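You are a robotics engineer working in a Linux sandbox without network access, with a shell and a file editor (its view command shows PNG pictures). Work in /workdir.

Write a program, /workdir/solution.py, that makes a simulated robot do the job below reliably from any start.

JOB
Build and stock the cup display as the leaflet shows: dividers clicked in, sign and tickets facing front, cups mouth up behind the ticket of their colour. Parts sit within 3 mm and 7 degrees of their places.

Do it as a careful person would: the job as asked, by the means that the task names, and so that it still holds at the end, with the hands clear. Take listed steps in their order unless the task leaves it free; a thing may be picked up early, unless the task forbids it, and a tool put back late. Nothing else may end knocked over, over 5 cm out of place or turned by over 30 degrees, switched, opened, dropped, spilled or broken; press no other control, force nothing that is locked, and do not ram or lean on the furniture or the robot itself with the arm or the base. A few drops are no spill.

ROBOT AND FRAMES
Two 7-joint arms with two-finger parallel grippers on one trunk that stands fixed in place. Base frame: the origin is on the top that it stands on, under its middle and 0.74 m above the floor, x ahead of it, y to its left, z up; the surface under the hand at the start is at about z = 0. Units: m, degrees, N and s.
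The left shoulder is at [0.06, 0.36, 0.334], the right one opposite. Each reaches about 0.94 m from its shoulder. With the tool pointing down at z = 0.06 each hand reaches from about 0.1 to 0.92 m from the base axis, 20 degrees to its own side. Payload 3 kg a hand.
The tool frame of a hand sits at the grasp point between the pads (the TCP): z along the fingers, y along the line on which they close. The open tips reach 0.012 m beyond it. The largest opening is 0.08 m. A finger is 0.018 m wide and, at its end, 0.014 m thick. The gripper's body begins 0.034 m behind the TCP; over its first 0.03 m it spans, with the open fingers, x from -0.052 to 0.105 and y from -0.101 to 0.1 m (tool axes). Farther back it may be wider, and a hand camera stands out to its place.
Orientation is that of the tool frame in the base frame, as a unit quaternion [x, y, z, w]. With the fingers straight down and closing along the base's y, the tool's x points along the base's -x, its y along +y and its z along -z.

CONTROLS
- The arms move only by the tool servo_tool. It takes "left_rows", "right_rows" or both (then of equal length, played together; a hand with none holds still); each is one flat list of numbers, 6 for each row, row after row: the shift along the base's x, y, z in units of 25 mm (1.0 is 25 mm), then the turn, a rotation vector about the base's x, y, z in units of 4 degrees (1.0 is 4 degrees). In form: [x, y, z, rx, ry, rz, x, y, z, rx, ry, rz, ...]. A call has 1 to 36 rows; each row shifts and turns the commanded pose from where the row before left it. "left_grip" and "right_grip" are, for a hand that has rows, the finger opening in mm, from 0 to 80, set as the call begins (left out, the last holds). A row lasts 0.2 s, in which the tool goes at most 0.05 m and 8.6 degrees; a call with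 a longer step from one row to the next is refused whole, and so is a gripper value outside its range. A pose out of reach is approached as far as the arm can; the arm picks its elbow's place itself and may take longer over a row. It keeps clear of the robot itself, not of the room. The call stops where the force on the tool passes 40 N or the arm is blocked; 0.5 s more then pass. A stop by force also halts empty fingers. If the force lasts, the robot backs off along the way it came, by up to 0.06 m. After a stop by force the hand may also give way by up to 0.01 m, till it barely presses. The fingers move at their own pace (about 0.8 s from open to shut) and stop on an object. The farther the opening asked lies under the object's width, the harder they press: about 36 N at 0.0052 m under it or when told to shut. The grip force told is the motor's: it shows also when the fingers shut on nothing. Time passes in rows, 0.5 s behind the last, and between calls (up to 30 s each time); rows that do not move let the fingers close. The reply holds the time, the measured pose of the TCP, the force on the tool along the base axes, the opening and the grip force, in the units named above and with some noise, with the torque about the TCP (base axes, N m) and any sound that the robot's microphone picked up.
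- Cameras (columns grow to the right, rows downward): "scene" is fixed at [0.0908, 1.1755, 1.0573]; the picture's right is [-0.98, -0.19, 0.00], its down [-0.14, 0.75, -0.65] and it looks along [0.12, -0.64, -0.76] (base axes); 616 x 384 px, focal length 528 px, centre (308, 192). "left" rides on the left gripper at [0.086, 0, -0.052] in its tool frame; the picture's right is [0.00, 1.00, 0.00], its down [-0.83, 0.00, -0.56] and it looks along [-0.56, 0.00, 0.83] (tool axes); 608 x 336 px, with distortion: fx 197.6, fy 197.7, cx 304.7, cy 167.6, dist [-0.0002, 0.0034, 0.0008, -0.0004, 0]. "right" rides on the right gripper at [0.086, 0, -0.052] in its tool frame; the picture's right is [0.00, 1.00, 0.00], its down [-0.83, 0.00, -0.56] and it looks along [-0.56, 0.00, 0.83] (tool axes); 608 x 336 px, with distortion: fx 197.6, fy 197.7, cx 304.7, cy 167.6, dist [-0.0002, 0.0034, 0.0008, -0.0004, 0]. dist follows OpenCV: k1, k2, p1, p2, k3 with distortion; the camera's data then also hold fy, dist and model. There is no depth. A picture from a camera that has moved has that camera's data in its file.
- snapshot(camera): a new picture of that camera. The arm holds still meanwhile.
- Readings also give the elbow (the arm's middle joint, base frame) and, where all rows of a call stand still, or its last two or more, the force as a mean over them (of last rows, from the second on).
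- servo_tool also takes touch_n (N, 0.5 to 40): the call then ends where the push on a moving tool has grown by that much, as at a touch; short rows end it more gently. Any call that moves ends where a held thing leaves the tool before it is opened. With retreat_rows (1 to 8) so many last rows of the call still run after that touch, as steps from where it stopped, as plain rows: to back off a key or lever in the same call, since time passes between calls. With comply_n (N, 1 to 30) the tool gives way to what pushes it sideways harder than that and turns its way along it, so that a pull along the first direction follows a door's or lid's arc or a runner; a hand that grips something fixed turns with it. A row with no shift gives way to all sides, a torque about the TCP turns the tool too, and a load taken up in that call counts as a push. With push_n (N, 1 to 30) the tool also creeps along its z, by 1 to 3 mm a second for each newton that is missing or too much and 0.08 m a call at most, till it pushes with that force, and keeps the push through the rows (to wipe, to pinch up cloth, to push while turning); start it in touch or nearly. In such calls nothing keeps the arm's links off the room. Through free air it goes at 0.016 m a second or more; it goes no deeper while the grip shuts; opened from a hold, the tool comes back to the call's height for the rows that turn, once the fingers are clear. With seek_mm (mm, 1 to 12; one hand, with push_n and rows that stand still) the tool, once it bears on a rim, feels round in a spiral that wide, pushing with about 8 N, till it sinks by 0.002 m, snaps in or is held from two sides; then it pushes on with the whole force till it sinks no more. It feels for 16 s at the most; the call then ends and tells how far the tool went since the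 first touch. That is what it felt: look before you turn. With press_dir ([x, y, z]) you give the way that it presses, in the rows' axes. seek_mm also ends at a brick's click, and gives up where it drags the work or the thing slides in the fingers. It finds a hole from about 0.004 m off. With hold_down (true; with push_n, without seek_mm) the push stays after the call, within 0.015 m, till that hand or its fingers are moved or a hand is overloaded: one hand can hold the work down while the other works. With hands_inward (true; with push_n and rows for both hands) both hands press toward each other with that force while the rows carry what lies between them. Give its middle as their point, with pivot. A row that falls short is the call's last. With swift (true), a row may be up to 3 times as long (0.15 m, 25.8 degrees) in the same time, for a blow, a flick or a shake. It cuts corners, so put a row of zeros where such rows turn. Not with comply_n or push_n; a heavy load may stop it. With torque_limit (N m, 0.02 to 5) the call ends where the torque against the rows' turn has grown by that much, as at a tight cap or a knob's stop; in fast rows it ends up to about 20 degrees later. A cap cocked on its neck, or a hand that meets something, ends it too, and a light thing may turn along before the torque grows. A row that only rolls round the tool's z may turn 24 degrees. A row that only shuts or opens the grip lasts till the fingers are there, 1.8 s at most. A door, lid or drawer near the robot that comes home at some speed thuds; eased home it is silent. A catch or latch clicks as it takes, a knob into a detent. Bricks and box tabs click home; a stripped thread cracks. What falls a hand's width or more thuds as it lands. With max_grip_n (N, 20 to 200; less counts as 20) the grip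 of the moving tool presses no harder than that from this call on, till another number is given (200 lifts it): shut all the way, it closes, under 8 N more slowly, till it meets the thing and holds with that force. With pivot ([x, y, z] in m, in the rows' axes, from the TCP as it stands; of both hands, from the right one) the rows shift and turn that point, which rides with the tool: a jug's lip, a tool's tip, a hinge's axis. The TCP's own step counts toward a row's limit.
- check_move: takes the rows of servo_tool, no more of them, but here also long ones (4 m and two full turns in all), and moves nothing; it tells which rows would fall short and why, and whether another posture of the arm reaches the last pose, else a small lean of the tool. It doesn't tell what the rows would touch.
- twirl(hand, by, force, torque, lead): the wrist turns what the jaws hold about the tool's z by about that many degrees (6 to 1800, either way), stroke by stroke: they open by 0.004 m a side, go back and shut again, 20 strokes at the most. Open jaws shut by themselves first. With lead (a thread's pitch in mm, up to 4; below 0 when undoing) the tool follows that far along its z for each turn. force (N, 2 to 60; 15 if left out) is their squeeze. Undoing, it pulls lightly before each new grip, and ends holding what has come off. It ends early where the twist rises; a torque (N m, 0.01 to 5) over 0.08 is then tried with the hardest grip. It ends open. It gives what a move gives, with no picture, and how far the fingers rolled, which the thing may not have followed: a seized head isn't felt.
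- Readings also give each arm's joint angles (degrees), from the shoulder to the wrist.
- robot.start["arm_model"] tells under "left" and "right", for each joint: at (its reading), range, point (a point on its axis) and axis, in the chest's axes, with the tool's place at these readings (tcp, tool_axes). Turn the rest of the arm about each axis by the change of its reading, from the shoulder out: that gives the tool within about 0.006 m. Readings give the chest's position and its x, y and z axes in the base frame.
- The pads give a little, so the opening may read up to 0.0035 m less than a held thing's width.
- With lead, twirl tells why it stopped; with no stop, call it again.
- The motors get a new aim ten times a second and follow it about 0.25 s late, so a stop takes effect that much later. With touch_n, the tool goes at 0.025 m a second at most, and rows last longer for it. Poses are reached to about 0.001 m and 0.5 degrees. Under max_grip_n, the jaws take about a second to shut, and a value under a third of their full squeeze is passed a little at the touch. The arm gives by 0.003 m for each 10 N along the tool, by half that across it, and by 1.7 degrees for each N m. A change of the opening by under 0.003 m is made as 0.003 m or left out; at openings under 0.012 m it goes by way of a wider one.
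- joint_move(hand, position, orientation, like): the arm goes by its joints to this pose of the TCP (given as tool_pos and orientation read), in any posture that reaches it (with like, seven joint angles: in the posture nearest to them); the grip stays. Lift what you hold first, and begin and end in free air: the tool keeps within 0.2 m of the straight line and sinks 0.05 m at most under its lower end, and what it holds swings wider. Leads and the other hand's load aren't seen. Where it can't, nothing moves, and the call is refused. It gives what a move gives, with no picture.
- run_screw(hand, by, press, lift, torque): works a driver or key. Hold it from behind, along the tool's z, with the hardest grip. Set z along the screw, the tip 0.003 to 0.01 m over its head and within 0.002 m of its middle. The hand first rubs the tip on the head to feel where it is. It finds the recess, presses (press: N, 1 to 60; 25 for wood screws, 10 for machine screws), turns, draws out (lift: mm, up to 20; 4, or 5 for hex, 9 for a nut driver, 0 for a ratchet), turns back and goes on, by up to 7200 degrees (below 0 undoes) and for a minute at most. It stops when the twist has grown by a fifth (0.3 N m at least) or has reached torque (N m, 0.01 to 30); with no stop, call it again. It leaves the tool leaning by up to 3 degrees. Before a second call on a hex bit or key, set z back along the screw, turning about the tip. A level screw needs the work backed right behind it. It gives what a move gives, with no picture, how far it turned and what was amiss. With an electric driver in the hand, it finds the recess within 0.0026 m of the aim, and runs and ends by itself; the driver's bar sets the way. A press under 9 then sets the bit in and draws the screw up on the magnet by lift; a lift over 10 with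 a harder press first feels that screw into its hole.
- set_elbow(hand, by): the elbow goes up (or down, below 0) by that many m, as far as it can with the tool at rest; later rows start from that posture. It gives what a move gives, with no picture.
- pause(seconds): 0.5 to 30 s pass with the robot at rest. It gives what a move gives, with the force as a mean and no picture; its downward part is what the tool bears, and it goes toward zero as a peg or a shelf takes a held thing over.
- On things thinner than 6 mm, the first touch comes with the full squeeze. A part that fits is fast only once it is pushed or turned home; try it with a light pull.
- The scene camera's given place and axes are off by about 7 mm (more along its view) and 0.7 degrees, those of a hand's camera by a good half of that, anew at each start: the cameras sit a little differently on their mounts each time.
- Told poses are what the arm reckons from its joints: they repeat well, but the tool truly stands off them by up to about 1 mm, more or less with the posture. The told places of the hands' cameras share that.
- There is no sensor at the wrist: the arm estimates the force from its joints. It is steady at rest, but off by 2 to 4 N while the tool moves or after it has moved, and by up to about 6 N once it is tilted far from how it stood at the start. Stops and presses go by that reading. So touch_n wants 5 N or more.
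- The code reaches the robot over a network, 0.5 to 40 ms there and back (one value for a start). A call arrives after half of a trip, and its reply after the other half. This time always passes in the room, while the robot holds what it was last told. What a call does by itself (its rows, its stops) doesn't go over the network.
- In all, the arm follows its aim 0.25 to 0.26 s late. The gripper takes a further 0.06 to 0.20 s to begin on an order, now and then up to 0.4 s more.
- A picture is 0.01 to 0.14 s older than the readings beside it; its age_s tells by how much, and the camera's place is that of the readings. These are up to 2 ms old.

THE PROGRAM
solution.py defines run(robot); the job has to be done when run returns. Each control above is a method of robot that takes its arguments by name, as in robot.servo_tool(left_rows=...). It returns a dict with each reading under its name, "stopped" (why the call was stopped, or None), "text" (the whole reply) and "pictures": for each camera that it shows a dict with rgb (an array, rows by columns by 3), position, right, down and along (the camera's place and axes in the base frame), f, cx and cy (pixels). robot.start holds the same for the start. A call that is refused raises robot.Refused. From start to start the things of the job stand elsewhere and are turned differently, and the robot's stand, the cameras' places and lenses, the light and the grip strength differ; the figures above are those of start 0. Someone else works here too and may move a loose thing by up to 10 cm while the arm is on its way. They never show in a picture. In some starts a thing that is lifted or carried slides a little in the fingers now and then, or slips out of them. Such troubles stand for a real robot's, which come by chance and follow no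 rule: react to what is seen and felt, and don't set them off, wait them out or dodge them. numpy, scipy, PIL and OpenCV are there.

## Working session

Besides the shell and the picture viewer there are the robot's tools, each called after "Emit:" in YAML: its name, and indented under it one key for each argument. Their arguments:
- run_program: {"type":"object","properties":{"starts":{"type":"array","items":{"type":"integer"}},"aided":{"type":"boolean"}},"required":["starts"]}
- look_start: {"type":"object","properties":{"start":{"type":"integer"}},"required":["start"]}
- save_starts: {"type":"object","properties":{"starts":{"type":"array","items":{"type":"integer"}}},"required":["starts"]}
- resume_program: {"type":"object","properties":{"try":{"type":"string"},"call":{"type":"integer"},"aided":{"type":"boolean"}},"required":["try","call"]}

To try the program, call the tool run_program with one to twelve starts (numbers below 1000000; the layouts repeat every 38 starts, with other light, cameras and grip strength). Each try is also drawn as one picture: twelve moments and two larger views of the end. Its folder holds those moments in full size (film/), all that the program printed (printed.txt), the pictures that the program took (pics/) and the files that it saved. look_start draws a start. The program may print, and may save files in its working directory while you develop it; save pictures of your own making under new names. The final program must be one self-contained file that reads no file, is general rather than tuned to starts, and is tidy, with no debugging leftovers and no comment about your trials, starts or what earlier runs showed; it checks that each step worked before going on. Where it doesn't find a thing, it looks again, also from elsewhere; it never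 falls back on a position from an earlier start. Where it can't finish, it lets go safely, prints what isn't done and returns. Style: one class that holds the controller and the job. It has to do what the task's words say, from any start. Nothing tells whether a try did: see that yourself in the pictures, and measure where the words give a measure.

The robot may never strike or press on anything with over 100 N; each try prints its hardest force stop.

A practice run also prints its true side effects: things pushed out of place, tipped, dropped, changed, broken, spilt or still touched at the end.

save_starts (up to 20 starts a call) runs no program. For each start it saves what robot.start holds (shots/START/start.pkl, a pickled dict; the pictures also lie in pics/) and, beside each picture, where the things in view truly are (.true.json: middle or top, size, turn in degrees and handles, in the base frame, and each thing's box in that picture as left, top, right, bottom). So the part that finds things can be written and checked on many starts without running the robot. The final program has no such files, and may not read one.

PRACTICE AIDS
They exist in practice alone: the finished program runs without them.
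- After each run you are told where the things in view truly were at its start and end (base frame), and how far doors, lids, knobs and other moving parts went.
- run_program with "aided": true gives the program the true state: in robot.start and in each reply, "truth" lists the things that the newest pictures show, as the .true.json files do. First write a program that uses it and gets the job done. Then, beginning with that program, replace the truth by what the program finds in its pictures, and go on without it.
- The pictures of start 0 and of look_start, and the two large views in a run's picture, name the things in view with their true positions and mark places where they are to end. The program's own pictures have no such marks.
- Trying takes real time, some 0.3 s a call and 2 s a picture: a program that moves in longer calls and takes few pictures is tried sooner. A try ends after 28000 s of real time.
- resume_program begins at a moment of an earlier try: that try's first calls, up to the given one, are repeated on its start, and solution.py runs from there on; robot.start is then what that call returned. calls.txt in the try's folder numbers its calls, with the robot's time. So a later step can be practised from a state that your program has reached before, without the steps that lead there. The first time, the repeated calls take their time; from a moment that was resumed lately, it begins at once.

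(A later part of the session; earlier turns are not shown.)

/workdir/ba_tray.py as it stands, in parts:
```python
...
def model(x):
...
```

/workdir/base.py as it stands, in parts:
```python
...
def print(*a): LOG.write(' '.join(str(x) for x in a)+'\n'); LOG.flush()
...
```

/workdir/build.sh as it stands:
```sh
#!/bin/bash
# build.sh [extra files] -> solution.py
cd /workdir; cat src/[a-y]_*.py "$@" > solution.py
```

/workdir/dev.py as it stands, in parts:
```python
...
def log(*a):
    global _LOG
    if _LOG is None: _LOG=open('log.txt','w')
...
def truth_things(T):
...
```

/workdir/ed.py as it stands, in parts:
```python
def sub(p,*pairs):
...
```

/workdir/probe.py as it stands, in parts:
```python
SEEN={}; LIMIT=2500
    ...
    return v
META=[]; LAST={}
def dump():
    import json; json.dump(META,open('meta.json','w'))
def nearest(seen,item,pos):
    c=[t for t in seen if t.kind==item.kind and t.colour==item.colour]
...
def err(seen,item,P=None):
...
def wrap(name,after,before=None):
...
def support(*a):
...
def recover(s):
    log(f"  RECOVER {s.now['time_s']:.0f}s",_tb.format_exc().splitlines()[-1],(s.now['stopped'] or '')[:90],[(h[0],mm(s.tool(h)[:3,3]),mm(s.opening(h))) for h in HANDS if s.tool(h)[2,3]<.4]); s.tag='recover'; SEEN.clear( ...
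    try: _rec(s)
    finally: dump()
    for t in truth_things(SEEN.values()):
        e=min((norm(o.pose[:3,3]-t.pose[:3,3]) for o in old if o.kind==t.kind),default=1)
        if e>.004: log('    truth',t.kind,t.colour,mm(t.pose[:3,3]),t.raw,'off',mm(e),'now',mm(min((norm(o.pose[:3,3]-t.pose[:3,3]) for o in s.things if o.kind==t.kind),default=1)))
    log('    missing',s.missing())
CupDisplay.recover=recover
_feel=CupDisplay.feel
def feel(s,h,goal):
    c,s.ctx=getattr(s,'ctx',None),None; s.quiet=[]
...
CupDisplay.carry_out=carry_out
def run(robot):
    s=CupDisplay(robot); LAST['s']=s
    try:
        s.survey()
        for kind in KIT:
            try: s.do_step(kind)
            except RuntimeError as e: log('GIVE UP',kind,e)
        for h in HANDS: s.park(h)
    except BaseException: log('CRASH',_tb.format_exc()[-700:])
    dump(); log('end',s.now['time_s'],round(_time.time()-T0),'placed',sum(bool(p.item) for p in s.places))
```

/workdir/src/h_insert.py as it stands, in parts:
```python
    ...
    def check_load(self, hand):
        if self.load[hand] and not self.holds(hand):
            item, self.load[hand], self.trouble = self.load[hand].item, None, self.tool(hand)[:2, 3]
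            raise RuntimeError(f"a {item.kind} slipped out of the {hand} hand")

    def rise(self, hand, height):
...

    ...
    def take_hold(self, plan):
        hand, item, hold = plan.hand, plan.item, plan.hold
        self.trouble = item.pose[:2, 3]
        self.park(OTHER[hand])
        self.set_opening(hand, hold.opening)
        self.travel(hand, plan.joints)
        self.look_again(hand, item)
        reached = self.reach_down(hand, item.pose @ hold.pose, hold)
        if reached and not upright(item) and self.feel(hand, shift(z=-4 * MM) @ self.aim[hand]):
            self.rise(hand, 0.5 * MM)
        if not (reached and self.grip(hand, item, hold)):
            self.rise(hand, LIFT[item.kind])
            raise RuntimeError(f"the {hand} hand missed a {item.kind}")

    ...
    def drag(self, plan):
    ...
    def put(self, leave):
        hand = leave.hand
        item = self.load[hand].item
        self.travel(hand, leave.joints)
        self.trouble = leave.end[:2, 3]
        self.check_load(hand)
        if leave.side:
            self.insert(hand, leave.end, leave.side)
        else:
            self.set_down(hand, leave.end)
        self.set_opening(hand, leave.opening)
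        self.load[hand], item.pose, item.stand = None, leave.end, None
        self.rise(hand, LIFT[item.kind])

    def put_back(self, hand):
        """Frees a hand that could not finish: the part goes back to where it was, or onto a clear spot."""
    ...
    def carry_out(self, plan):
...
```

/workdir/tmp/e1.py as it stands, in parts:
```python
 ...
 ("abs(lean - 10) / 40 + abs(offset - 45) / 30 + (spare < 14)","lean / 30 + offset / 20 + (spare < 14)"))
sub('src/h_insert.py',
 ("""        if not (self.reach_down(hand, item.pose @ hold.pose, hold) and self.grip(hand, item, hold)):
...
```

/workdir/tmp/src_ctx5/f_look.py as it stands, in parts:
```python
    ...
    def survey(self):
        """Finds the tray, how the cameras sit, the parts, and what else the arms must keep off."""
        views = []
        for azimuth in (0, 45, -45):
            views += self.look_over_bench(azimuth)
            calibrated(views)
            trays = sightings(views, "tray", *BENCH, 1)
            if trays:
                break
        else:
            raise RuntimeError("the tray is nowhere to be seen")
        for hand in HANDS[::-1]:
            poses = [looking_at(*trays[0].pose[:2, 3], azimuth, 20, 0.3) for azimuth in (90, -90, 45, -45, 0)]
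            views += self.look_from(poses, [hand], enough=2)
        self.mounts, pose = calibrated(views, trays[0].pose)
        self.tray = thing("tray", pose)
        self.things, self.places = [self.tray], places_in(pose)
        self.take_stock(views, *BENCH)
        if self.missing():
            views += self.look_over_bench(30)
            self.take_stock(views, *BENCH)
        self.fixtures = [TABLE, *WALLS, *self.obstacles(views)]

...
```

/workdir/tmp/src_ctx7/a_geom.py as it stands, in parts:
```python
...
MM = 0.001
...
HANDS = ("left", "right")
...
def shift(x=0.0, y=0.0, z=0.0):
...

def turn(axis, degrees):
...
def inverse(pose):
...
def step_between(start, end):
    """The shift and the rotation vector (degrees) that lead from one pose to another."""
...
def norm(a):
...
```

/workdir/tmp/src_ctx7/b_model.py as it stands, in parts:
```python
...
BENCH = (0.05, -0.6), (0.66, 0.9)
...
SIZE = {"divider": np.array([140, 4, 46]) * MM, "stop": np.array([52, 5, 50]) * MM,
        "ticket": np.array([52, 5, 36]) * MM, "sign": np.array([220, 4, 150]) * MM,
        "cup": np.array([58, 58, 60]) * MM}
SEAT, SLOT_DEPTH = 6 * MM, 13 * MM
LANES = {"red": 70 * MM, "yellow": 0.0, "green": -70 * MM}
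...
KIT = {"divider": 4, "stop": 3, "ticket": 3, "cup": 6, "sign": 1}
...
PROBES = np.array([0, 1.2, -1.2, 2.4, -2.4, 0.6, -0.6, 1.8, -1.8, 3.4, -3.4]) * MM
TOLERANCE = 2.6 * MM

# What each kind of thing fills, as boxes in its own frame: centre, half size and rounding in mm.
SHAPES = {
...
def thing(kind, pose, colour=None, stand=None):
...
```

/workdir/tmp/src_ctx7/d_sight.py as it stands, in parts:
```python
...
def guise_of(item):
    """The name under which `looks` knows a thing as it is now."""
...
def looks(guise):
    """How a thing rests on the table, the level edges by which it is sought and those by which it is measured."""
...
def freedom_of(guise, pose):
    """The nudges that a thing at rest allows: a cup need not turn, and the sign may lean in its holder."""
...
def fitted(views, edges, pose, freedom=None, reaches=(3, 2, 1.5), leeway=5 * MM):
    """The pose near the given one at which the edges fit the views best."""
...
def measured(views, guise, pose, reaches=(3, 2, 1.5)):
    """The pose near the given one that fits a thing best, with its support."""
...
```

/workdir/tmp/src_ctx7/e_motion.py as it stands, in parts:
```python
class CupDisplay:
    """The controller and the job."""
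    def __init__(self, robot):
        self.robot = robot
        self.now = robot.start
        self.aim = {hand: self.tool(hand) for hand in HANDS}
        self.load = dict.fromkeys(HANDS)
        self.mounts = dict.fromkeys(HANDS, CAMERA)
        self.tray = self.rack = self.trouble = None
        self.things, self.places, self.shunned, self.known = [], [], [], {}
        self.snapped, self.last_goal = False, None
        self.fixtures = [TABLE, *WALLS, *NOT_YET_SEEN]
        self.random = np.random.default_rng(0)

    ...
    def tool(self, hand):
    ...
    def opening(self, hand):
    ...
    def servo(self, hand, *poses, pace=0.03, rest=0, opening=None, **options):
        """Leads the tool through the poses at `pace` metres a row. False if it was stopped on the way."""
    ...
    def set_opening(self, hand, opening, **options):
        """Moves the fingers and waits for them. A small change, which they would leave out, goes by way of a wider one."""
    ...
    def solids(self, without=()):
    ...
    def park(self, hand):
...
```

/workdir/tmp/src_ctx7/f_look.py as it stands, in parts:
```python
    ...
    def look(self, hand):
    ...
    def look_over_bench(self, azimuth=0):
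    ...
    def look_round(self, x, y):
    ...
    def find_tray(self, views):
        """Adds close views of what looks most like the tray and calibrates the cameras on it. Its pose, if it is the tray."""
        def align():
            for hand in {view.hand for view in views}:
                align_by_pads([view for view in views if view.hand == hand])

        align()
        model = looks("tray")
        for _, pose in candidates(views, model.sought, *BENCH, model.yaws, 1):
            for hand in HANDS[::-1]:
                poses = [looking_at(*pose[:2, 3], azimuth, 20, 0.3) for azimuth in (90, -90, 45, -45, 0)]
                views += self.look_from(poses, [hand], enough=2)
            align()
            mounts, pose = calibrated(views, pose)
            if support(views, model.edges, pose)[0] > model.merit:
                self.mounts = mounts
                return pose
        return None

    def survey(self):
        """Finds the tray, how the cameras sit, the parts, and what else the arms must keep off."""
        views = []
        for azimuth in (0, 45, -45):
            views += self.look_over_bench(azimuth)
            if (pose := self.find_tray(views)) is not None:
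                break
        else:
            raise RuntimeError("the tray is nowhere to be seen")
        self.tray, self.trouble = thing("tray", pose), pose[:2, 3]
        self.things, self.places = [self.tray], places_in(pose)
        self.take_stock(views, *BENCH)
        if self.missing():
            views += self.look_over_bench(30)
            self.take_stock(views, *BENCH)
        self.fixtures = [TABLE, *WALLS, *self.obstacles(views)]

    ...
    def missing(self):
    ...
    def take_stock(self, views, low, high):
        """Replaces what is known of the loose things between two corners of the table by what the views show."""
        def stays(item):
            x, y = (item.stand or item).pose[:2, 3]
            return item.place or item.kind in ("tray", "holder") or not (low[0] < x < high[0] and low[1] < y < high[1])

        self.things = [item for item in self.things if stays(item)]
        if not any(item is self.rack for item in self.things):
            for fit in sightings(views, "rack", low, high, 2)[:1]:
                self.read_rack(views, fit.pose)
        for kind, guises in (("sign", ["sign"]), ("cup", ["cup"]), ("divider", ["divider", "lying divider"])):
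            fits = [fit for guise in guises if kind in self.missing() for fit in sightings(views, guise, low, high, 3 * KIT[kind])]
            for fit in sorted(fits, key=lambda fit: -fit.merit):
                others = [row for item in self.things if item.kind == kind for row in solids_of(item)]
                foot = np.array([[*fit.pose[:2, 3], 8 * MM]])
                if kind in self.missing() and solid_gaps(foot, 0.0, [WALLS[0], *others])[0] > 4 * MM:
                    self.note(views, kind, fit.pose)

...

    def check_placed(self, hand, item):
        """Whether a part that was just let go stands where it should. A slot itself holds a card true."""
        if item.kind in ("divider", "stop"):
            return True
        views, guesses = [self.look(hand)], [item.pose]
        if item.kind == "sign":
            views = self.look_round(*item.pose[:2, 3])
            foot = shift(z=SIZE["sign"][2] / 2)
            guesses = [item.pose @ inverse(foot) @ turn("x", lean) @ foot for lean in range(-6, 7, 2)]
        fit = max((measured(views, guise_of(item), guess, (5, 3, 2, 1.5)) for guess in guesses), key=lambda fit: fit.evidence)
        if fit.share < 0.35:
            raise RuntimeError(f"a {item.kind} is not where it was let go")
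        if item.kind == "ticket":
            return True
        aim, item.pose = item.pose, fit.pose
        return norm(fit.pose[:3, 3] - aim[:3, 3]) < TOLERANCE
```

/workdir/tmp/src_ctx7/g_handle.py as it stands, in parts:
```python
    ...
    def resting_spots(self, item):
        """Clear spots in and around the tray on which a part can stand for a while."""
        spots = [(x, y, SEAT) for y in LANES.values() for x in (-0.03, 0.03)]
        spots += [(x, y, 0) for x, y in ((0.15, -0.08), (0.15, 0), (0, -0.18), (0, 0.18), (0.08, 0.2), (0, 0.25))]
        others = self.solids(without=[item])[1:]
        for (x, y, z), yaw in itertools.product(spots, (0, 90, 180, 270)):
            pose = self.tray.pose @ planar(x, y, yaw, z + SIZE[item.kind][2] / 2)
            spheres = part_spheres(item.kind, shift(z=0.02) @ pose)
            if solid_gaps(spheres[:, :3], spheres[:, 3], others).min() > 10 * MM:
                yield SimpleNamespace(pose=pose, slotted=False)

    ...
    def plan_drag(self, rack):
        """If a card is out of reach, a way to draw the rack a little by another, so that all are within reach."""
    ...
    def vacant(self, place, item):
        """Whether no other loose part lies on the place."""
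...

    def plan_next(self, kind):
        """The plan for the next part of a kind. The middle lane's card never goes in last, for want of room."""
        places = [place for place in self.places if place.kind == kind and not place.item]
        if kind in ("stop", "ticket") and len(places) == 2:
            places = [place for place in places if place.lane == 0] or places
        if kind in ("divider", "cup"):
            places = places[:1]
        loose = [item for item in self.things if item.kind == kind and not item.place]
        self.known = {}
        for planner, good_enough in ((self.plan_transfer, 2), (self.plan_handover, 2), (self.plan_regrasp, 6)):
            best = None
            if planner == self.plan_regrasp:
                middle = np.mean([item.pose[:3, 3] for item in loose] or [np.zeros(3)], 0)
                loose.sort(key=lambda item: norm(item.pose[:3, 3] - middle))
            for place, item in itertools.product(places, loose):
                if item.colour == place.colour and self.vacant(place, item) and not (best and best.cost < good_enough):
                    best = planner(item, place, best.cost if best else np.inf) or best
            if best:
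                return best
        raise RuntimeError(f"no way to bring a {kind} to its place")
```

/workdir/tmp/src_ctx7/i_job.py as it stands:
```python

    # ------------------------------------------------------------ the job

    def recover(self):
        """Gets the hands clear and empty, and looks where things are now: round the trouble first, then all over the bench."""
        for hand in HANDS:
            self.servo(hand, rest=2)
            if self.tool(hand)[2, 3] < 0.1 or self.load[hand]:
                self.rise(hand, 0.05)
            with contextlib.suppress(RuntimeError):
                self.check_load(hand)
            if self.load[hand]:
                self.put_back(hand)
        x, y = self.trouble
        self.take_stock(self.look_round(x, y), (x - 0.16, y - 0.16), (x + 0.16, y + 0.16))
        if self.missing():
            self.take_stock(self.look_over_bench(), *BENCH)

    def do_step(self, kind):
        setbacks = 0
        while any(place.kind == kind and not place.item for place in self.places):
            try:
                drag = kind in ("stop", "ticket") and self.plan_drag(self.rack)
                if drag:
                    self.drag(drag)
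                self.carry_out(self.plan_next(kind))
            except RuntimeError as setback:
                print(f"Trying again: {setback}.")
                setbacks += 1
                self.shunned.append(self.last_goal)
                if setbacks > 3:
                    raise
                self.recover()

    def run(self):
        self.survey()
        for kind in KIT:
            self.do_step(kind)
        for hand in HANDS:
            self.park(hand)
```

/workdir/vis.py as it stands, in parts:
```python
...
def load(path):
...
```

```bash
cd /workdir && cat > tmp/e2.py <<'EOF'
from ed import sub
sub('src/g_handle.py',
 (("        spots = [(x, y, SEAT) for y in LANES","        others = self.solids(without=[item])[1:]"),
"""        spots = [(x, y, 0) for x, y in ((0.15, -0.08), (0.15, 0), (0.15, 0.08), (0, -0.18), (0, 0.18), (0.08, 0.2), (0, 0.25))]
        spots += [(x, y, SEAT) for y in LANES.values() for x in (-0.03, 0.03)]
"""),
 (("    def plan_next(self, kind):",None),
'''    def open_places(self, kind):
        return [place for place in self.places if place.kind == kind and not place.item]

    def plan_next(self, kind):
        """The plan for the next part of a kind. The middle lane's card should not go in last, for want of room."""
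        places = self.open_places(kind)
        if kind in ("stop", "ticket"):
            first = [place for place in places if place.lane == 0 or len(places) != 2]
        else:
            first = places[:1]
        later = [place for place in places if not any(place is other for other in first)]
        loose = [item for item in self.things if item.kind == kind and not item.place]
        self.known = {}
        for places, (planner, good_enough) in itertools.product(
                (first, later), ((self.plan_transfer, 2), (self.plan_handover, 2), (self.plan_regrasp, 6))):
            best = None
            if planner == self.plan_regrasp:
                middle = np.mean([item.pose[:3, 3] for item in loose] or [np.zeros(3)], 0)
                loose.sort(key=lambda item: norm(item.pose[:3, 3] - middle))
            for place, item in itertools.product(places, loose):
                if item.colour == place.colour and self.vacant(place, item) and not (best and best.cost < good_enough):
                    best = planner(item, place, best.cost if best else np.inf) or best
            if best:
                return best
        raise RuntimeError(f"no way to bring a {kind} to its place")
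'''))
sub('src/f_look.py',
 ("            if support(views, model.edges, pose)[0] > model.merit:\n",
  "            if all(support([view for view in views if view.hand == hand], model.edges, pose)[0] > 0.5 for hand in HANDS):\n"),
 ("""        self.tray, self.trouble = thing("tray", pose), pose[:2, 3]
""","""        self.tray = thing("tray", pose)
"""),
 ("""        self.things = [item for item in self.things if stays(item)]
""","""        doubtful = [item for item in self.things if not stays(item) and item.kind in KIT and not item.stand]
        self.things = [item for item in self.things if stays(item)]
        for item in doubtful:
            fit = measured(views, guise_of(item), item.pose)
            if fit.share > 0.6:
                item.pose = fit.pose
                self.things.append(item)
"""),
 (("    def check_placed(self, hand, item):",None),
'''    def check_placed(self, hand, item):
        """Whether a part that was just let go stands where it should. The depth felt in its slot vouches for a clear one."""
        if item.kind in ("divider", "stop"):
            return True
        views, guesses, edges = [self.look(hand)], [item.pose], looks(guise_of(item)).edges
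        freedom = np.eye(6)[:, (0, 1, 4)] * (1, 1, 30) if item.kind == "ticket" else freedom_of(item.kind, item.pose)
        if item.kind == "sign":
            views = self.look_round(*item.pose[:2, 3])
            foot = shift(z=SIZE["sign"][2] / 2)
            guesses = [item.pose @ inverse(foot) @ turn("x", lean) @ foot for lean in range(-6, 7, 2)]
        pose = max((fitted(views, edges, guess, freedom, (5, 3, 2, 1.5)) for guess in guesses),
                   key=lambda pose: support(views, edges, pose)[1])
        if support(views, edges, pose)[0] < 0.35:
            raise RuntimeError(f"a {item.kind} is not where it was let go")
        off, askew = step_between(item.pose, pose)
        if item.kind == "ticket" and norm(askew) < 5:
            return True
        item.pose = pose
        return norm(off) < TOLERANCE and norm(askew) < 5

    def review_cups(self):
        """Looks over the display and takes the cups that no longer stand true off the list of what is done."""
        views = self.look_round(*self.tray.pose[:2, 3])
        for place in self.places:
            if views and place.kind == "cup" and (item := place.item):
                fit = measured(views, "cup", item.pose, (5, 3, 2, 1.5))
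                if fit.share < 0.35 or norm(fit.pose[:3, 3] - place.pose[:3, 3]) > TOLERANCE:
                    item.pose, item.place, place.item, self.trouble = fit.pose, None, None, place.pose[:2, 3]
'''))
sub('src/h_insert.py',
 ("""        self.trouble = item.pose[:2, 3]
        self.park""","""        self.at_work = item.pose[:2, 3]
        self.park"""),
 ("        self.trouble = leave.end[:2, 3]\n","        self.at_work = leave.end[:2, 3]\n"),
 ("self.load[hand], self.trouble = self.load[hand].item, None,","self.load[hand], self.at_work = self.load[hand].item, None,"),
)
sub('src/f_look.py',
 ("item.pose, item.place, place.item, self.trouble = fit.pose, None, None, place.pose[:2, 3]","item.pose, item.place, place.item = fit.pose, None, None"),
 ("""        self.tray = thing("tray", pose)
""","""        self.tray, self.at_work = thing("tray", pose), pose[:2, 3]
"""))
sub('src/e_motion.py',("self.tray = self.rack = self.trouble = None","self.tray = self.rack = self.at_work = None"))
open('/workdir/src/i_job.py','w').write('''
    # ------------------------------------------------------------ the job

    def free_hands(self):
        """Gets the hands clear and empty."""
        for hand in HANDS:
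            self.servo(hand, rest=2)
            if self.tool(hand)[2, 3] < 0.1 or self.load[hand]:
                self.rise(hand, 0.05)
            with contextlib.suppress(RuntimeError):
                self.check_load(hand)
            if self.load[hand]:
                self.put_back(hand)

    def recover(self):
        """Frees the hands and looks where things are now: round the place of the setback, then all over the bench."""
        x, y = self.at_work
        self.free_hands()
        self.take_stock(self.look_round(x, y), (x - 0.16, y - 0.16), (x + 0.16, y + 0.16))
        if self.missing():
            self.take_stock(self.look_over_bench(self.random.uniform(-40, 40)), *BENCH)

    def do_step(self, kind):
        """Brings the parts of one kind to their places, with a few attempts for each."""
        attempts, upset = 0, False
        while (left := len(self.open_places(kind))) and attempts < ATTEMPTS:
            try:
                if upset:
                    self.recover()
                upset = False
                if kind in ("stop", "ticket") and self.rack and (drag := self.plan_drag(self.rack)):
                    self.drag(drag)
                self.carry_out(self.plan_next(kind))
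            except (RuntimeError, self.robot.Refused) as setback:
                print(f"Setback: {setback}.")
                self.shunned.append(self.last_goal)
                upset = True
            attempts = 0 if len(self.open_places(kind)) < left else attempts + 1
        if upset:
            self.free_hands()

    def withdraw(self, hand):
        """Lowers whatever the hand still holds until it bears on something, lets go and raises the arm."""
        if self.load[hand]:
            self.servo(hand, shift(z=-self.tool(hand)[2, 3]) @ self.aim[hand], touch_n=6)
            self.set_opening(hand, self.opening(hand) + 12 * MM)
            self.load[hand] = None
        if self.tool(hand)[2, 3] < 0.1:
            self.rise(hand, 0.08)
        self.park(hand)

    def run(self):
        try:
            self.survey()
            for kind in KIT:
                self.do_step(kind)
                for _ in range(2 if kind in ("cup", "sign") else 0):
                    self.review_cups()
                    if not self.open_places("cup"):
                        break
                    self.do_step("cup")
        except (RuntimeError, self.robot.Refused) as failure:
            print(f"Stopping: {failure}.")
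        for hand in HANDS:
            with contextlib.suppress(RuntimeError, self.robot.Refused):
                self.withdraw(hand)
        left = [" ".join(filter(None, (place.colour, place.kind))) for place in self.places if not place.item]
        print("The display is built and stocked." if self.places and not left else f"Not done: {', '.join(left) or 'all'}.")
''')
open('/workdir/z_run.py','w').write('''

def run(robot):
    CupDisplay(robot).run()
''')
sub('src/b_model.py',("TOLERANCE = 2.6 * MM\n","TOLERANCE = 2.6 * MM\nATTEMPTS = 6\n"))
sub('probe.py',(("        s.survey()\n        for kind in KIT:","    except BaseException"),"        s.run()\n"),
 ("    log(f\"  RECOVER {s.now['time_s']:.0f}s\",_tb.format_exc().splitlines()[-1],","    log(f\"  RECOVER {s.now['time_s']:.0f}s\",LAST.get('said'),"),
 ("META=[]; LAST={}\n","META=[]; LAST={}\ndef print(*a):\n    LAST['said']=a[0]; log('SAY',*a)\n"),
 ("_feel=CupDisplay.feel\n","""def after_review(s):
    T=truth_things(SEEN.values()); log('REVIEW',[(p.kind[0],err(T,p.item,p.pose)[1]) for p in s.places if p.item and (err(T,p.item,p.pose)[0] or 0)>.002],'open',len(s.open_places('cup')),'seen',sum(err(T,p.item,p.pose)[0] is not None for p in s.places if p.item)); dump()
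wrap('review_cups',after_review,lambda s:SEEN.clear())
_feel=CupDisplay.feel
"""))
EOF
PYTHONPATH=. python3 tmp/e2.py && ./build.sh dev.py && python3 plantest.py 3 5 8 11 17 34 -v ticket | cut -c1-150
```

```text
ticket green [176. -73.] l w52 lean0 at[0,0,17] op54 to [204.  60.] side-1 c2.9 13
ticket yellow [  95. -182.] l w5 lean12 at[0,0,13] op21 to [452. 130.] side0 c2.8 18
ticket yellow [452. 130.] r w52 lean0 at[0,0,17] op64 to [204. 130.] side1 c1.4 18
ticket red [ 136. -127.] r w52 lean0 at[0,0,17] op64 to [204. 200.] side1 c2.7 20
3 y0.13 d: s: t:e2.9,stand,e1.4,e2.7 c: s: t 20
ticket green [146. -88.] l w52 lean0 at[0,0,17] op54 to [204.  60.] side-1 c2.7 12
ticket yellow [ 138. -224.] l w5 lean12 at[12,0,13] op21 to [452.  50.] side0 c3.6 18
ticket yellow [452.  50.] r w52 lean0 at[0,0,17] op64 to [204. 130.] side1 c1.4 18
ticket red [ 142. -156.] r w52 lean0 at[0,0,17] op64 to [204. 200.] side1 c2.9 20
5 y0.13 d: s: t:e2.7,stand,e1.4,e2.9 c: s: t 20
ticket green [176. 223.] r w52 lean25 at[0,0,17] op54 to [204. 360.] side1 c2.9 4
ticket yellow [103. 109.] l w5 lean0 at[0,0,13] op21 to [452. 430.] side0 c6.3 10
ticket yellow [452. 430.] l w52 lean10 at[0,0,17] op64 to [204. 430.] side1 c4.0 11
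ticket red [139. 166.] l w52 lean0 at[0,0,17] op64 to [204. 500.] side1 c4.6 13
8 y0.43 d: s: t:e2.9,stand,e4.0,e4.6 c: s: t 13
ticket green [119. 161.] r w52 lean0 at[0,0,17] op54 to [204. 110.] side1 c2.0 3
ticket yellow [107.1  25.3] r w52 lean30 at[0,0,17] op54 to [204. 180.] side1 c3.3 6
ticket red [113.  93.] r w52 lean10 at[0,0,17] op64 to [204. 250.] side1 c2.1 6
11 y0.18 d: s: t:DRAG[25.  0.],e2.0,e3.3,e2.1 c: s: t 6
ticket red [ 101. -140.] r w52 lean0 at[0,0,17] op54 to [204. 200.] side-1 c3.4 13
ticket yellow [ 118. -206.] l w52 lean30 at[0,0,17] op64 to [204. 130.] side-1 c3.1 16
ticket green [ 84. -74.] l w5 lean0 at[-12,0,13] op21 to [452. 130.] side0 c3.7 22
ticket green [452. 130.] r w52 lean0 at[0,0,17] op64 to [204.  60.] side-1 c1.5 22
17 y0.13 d: s: t:e3.4,e3.1,stand,e1.5 c: s: t 22
ticket red [136. 141.] l w52 lean10 at[0,0,17] op54 to [204. 500.] side-1 c4.7 5
ticket yellow [160.  77.] l w52 lean15 at[0,0,17] op64 to [204. 430.] side-1 c4.7 5
ticket green [113. 205.] r w5 lean12 at[12,0,13] op21 to [332. 360.] side0 c7.0 12
ticket green [332. 360.] r w52 lean10 at[0,-4,17] op54 to [204. 360.] side-1 c4.1 13
34 y0.43 d: s: t:e4.7,e4.7,stand,e4.1 c: s: t 13
```

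```bash
cd /workdir && ./build.sh dev.py probe.py && time timeout 500 python3 smoke.py 030_start14 14; grep -v '^  !\|feel\|along\|press' tmp/smoke/log.txt | cut -c1-170 | tail -40
```

```text
SAY Setback: no way to bring a sign to its place.
  RECOVER 1097s Setback: no way to bring a sign to its place.  [('r', array([ 471.6, -103.8,  291.3]), np.float64(80.0))]
    missing ['ticket', 'cup', 'sign']
SAY Setback: no way to bring a sign to its place.
REVIEW [] open 6 seen 0
SAY Setback: no way to bring a cup to its place.
  RECOVER 1141s Setback: no way to bring a cup to its place.  [('l', array([386.7, 131.6, 271.7]), np.float64(80.0))]
    missing ['ticket', 'cup', 'sign']
SAY Setback: no way to bring a cup to its place.
  RECOVER 1177s Setback: no way to bring a cup to its place.  [('r', array([471.5, -97. , 291.3]), np.float64(80.0))]
    missing ['ticket', 'cup', 'sign']
SAY Setback: no way to bring a cup to its place.
  RECOVER 1213s Setback: no way to bring a cup to its place.  [('r', array([ 475.6, -112. ,  291.3]), np.float64(80.0))]
    missing ['ticket', 'cup', 'sign']
SAY Setback: no way to bring a cup to its place.
  RECOVER 1249s Setback: no way to bring a cup to its place.  [('r', array([ 475.3, -111.7,  291.3]), np.float64(80.0))]
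    missing ['ticket', 'cup', 'sign']
SAY Setback: no way to bring a cup to its place.
  RECOVER 1285s Setback: no way to bring a cup to its place.  [('r', array([ 471.9, -104.8,  291.3]), np.float64(80.0))]
    missing ['ticket', 'cup', 'sign']
SAY Setback: no way to bring a cup to its place.
REVIEW [] open 6 seen 0
SAY Setback: no way to bring a cup to its place.
  RECOVER 1329s Setback: no way to bring a cup to its place.  [('l', array([386.7, 131.6, 271.7]), np.float64(80.0))]
    missing ['ticket', 'cup', 'sign']
SAY Setback: no way to bring a cup to its place.
  RECOVER 1365s Setback: no way to bring a cup to its place.  [('r', array([ 471.9, -104.9,  291.3]), np.float64(80.0))]
    missing ['ticket', 'cup', 'sign']
SAY Setback: no way to bring a cup to its place.
  RECOVER 1401s Setback: no way to bring a cup to its place.  [('r', array([471.5, -97.1, 291.3]), np.float64(80.0))]
    missing ['ticket', 'cup', 'sign']
SAY Setback: no way to bring a cup to its place.
  RECOVER 1437s Setback: no way to bring a cup to its place.  [('r', array([473.6, -90.9, 291.3]), np.float64(80.0))]
    missing ['ticket', 'cup', 'sign']
SAY Setback: no way to bring a cup to its place.
  RECOVER 1473s Setback: no way to bring a cup to its place.  [('r', array([ 472.1, -105.7,  291.3]), np.float64(80.0))]
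    missing ['ticket', 'cup', 'sign']
SAY Setback: no way to bring a cup to its place.
SAY Not done: red ticket, yellow ticket, green ticket, red cup, yellow cup, green cup, red cup, yellow cup, green cup, sign.
end 1511.0 140 placed 7
real	2m20.772s
user	2m19.422s
sys	0m4.256s
```

```bash
cd /workdir && cat > tmp/e3.py <<'EOF'
from ed import sub
sub('src/f_look.py',
 (("    def review_cups(self):",None),'''    def review_cups(self):
        """Looks over the display and takes the cups that no longer stand true off the list of what is done."""
        views, displaced = self.look_round(*self.tray.pose[:2, 3]), False
        for place in self.places:
            if views and place.kind == "cup" and (item := place.item):
                fit = measured(views, "cup", item.pose, (5, 3, 2, 1.5))
                if fit.share < 0.35 or norm(fit.pose[:3, 3] - place.pose[:3, 3]) > TOLERANCE:
                    item.pose, item.place, place.item, displaced = fit.pose, None, None, True
        return displaced
'''))
sub('src/i_job.py',("""                    self.review_cups()
                    if not self.open_places("cup"):
""","""                    if not self.review_cups():
"""))
EOF
PYTHONPATH=. python3 tmp/e3.py && ./build.sh dev.py probe.py && python3 -c "import solution" && grep -n "def _view\|^_[a-z]*=" probe.py | head -3
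```

```text
2:_look=CupDisplay.look
33:_support=support
45:_rec=CupDisplay.recover
```

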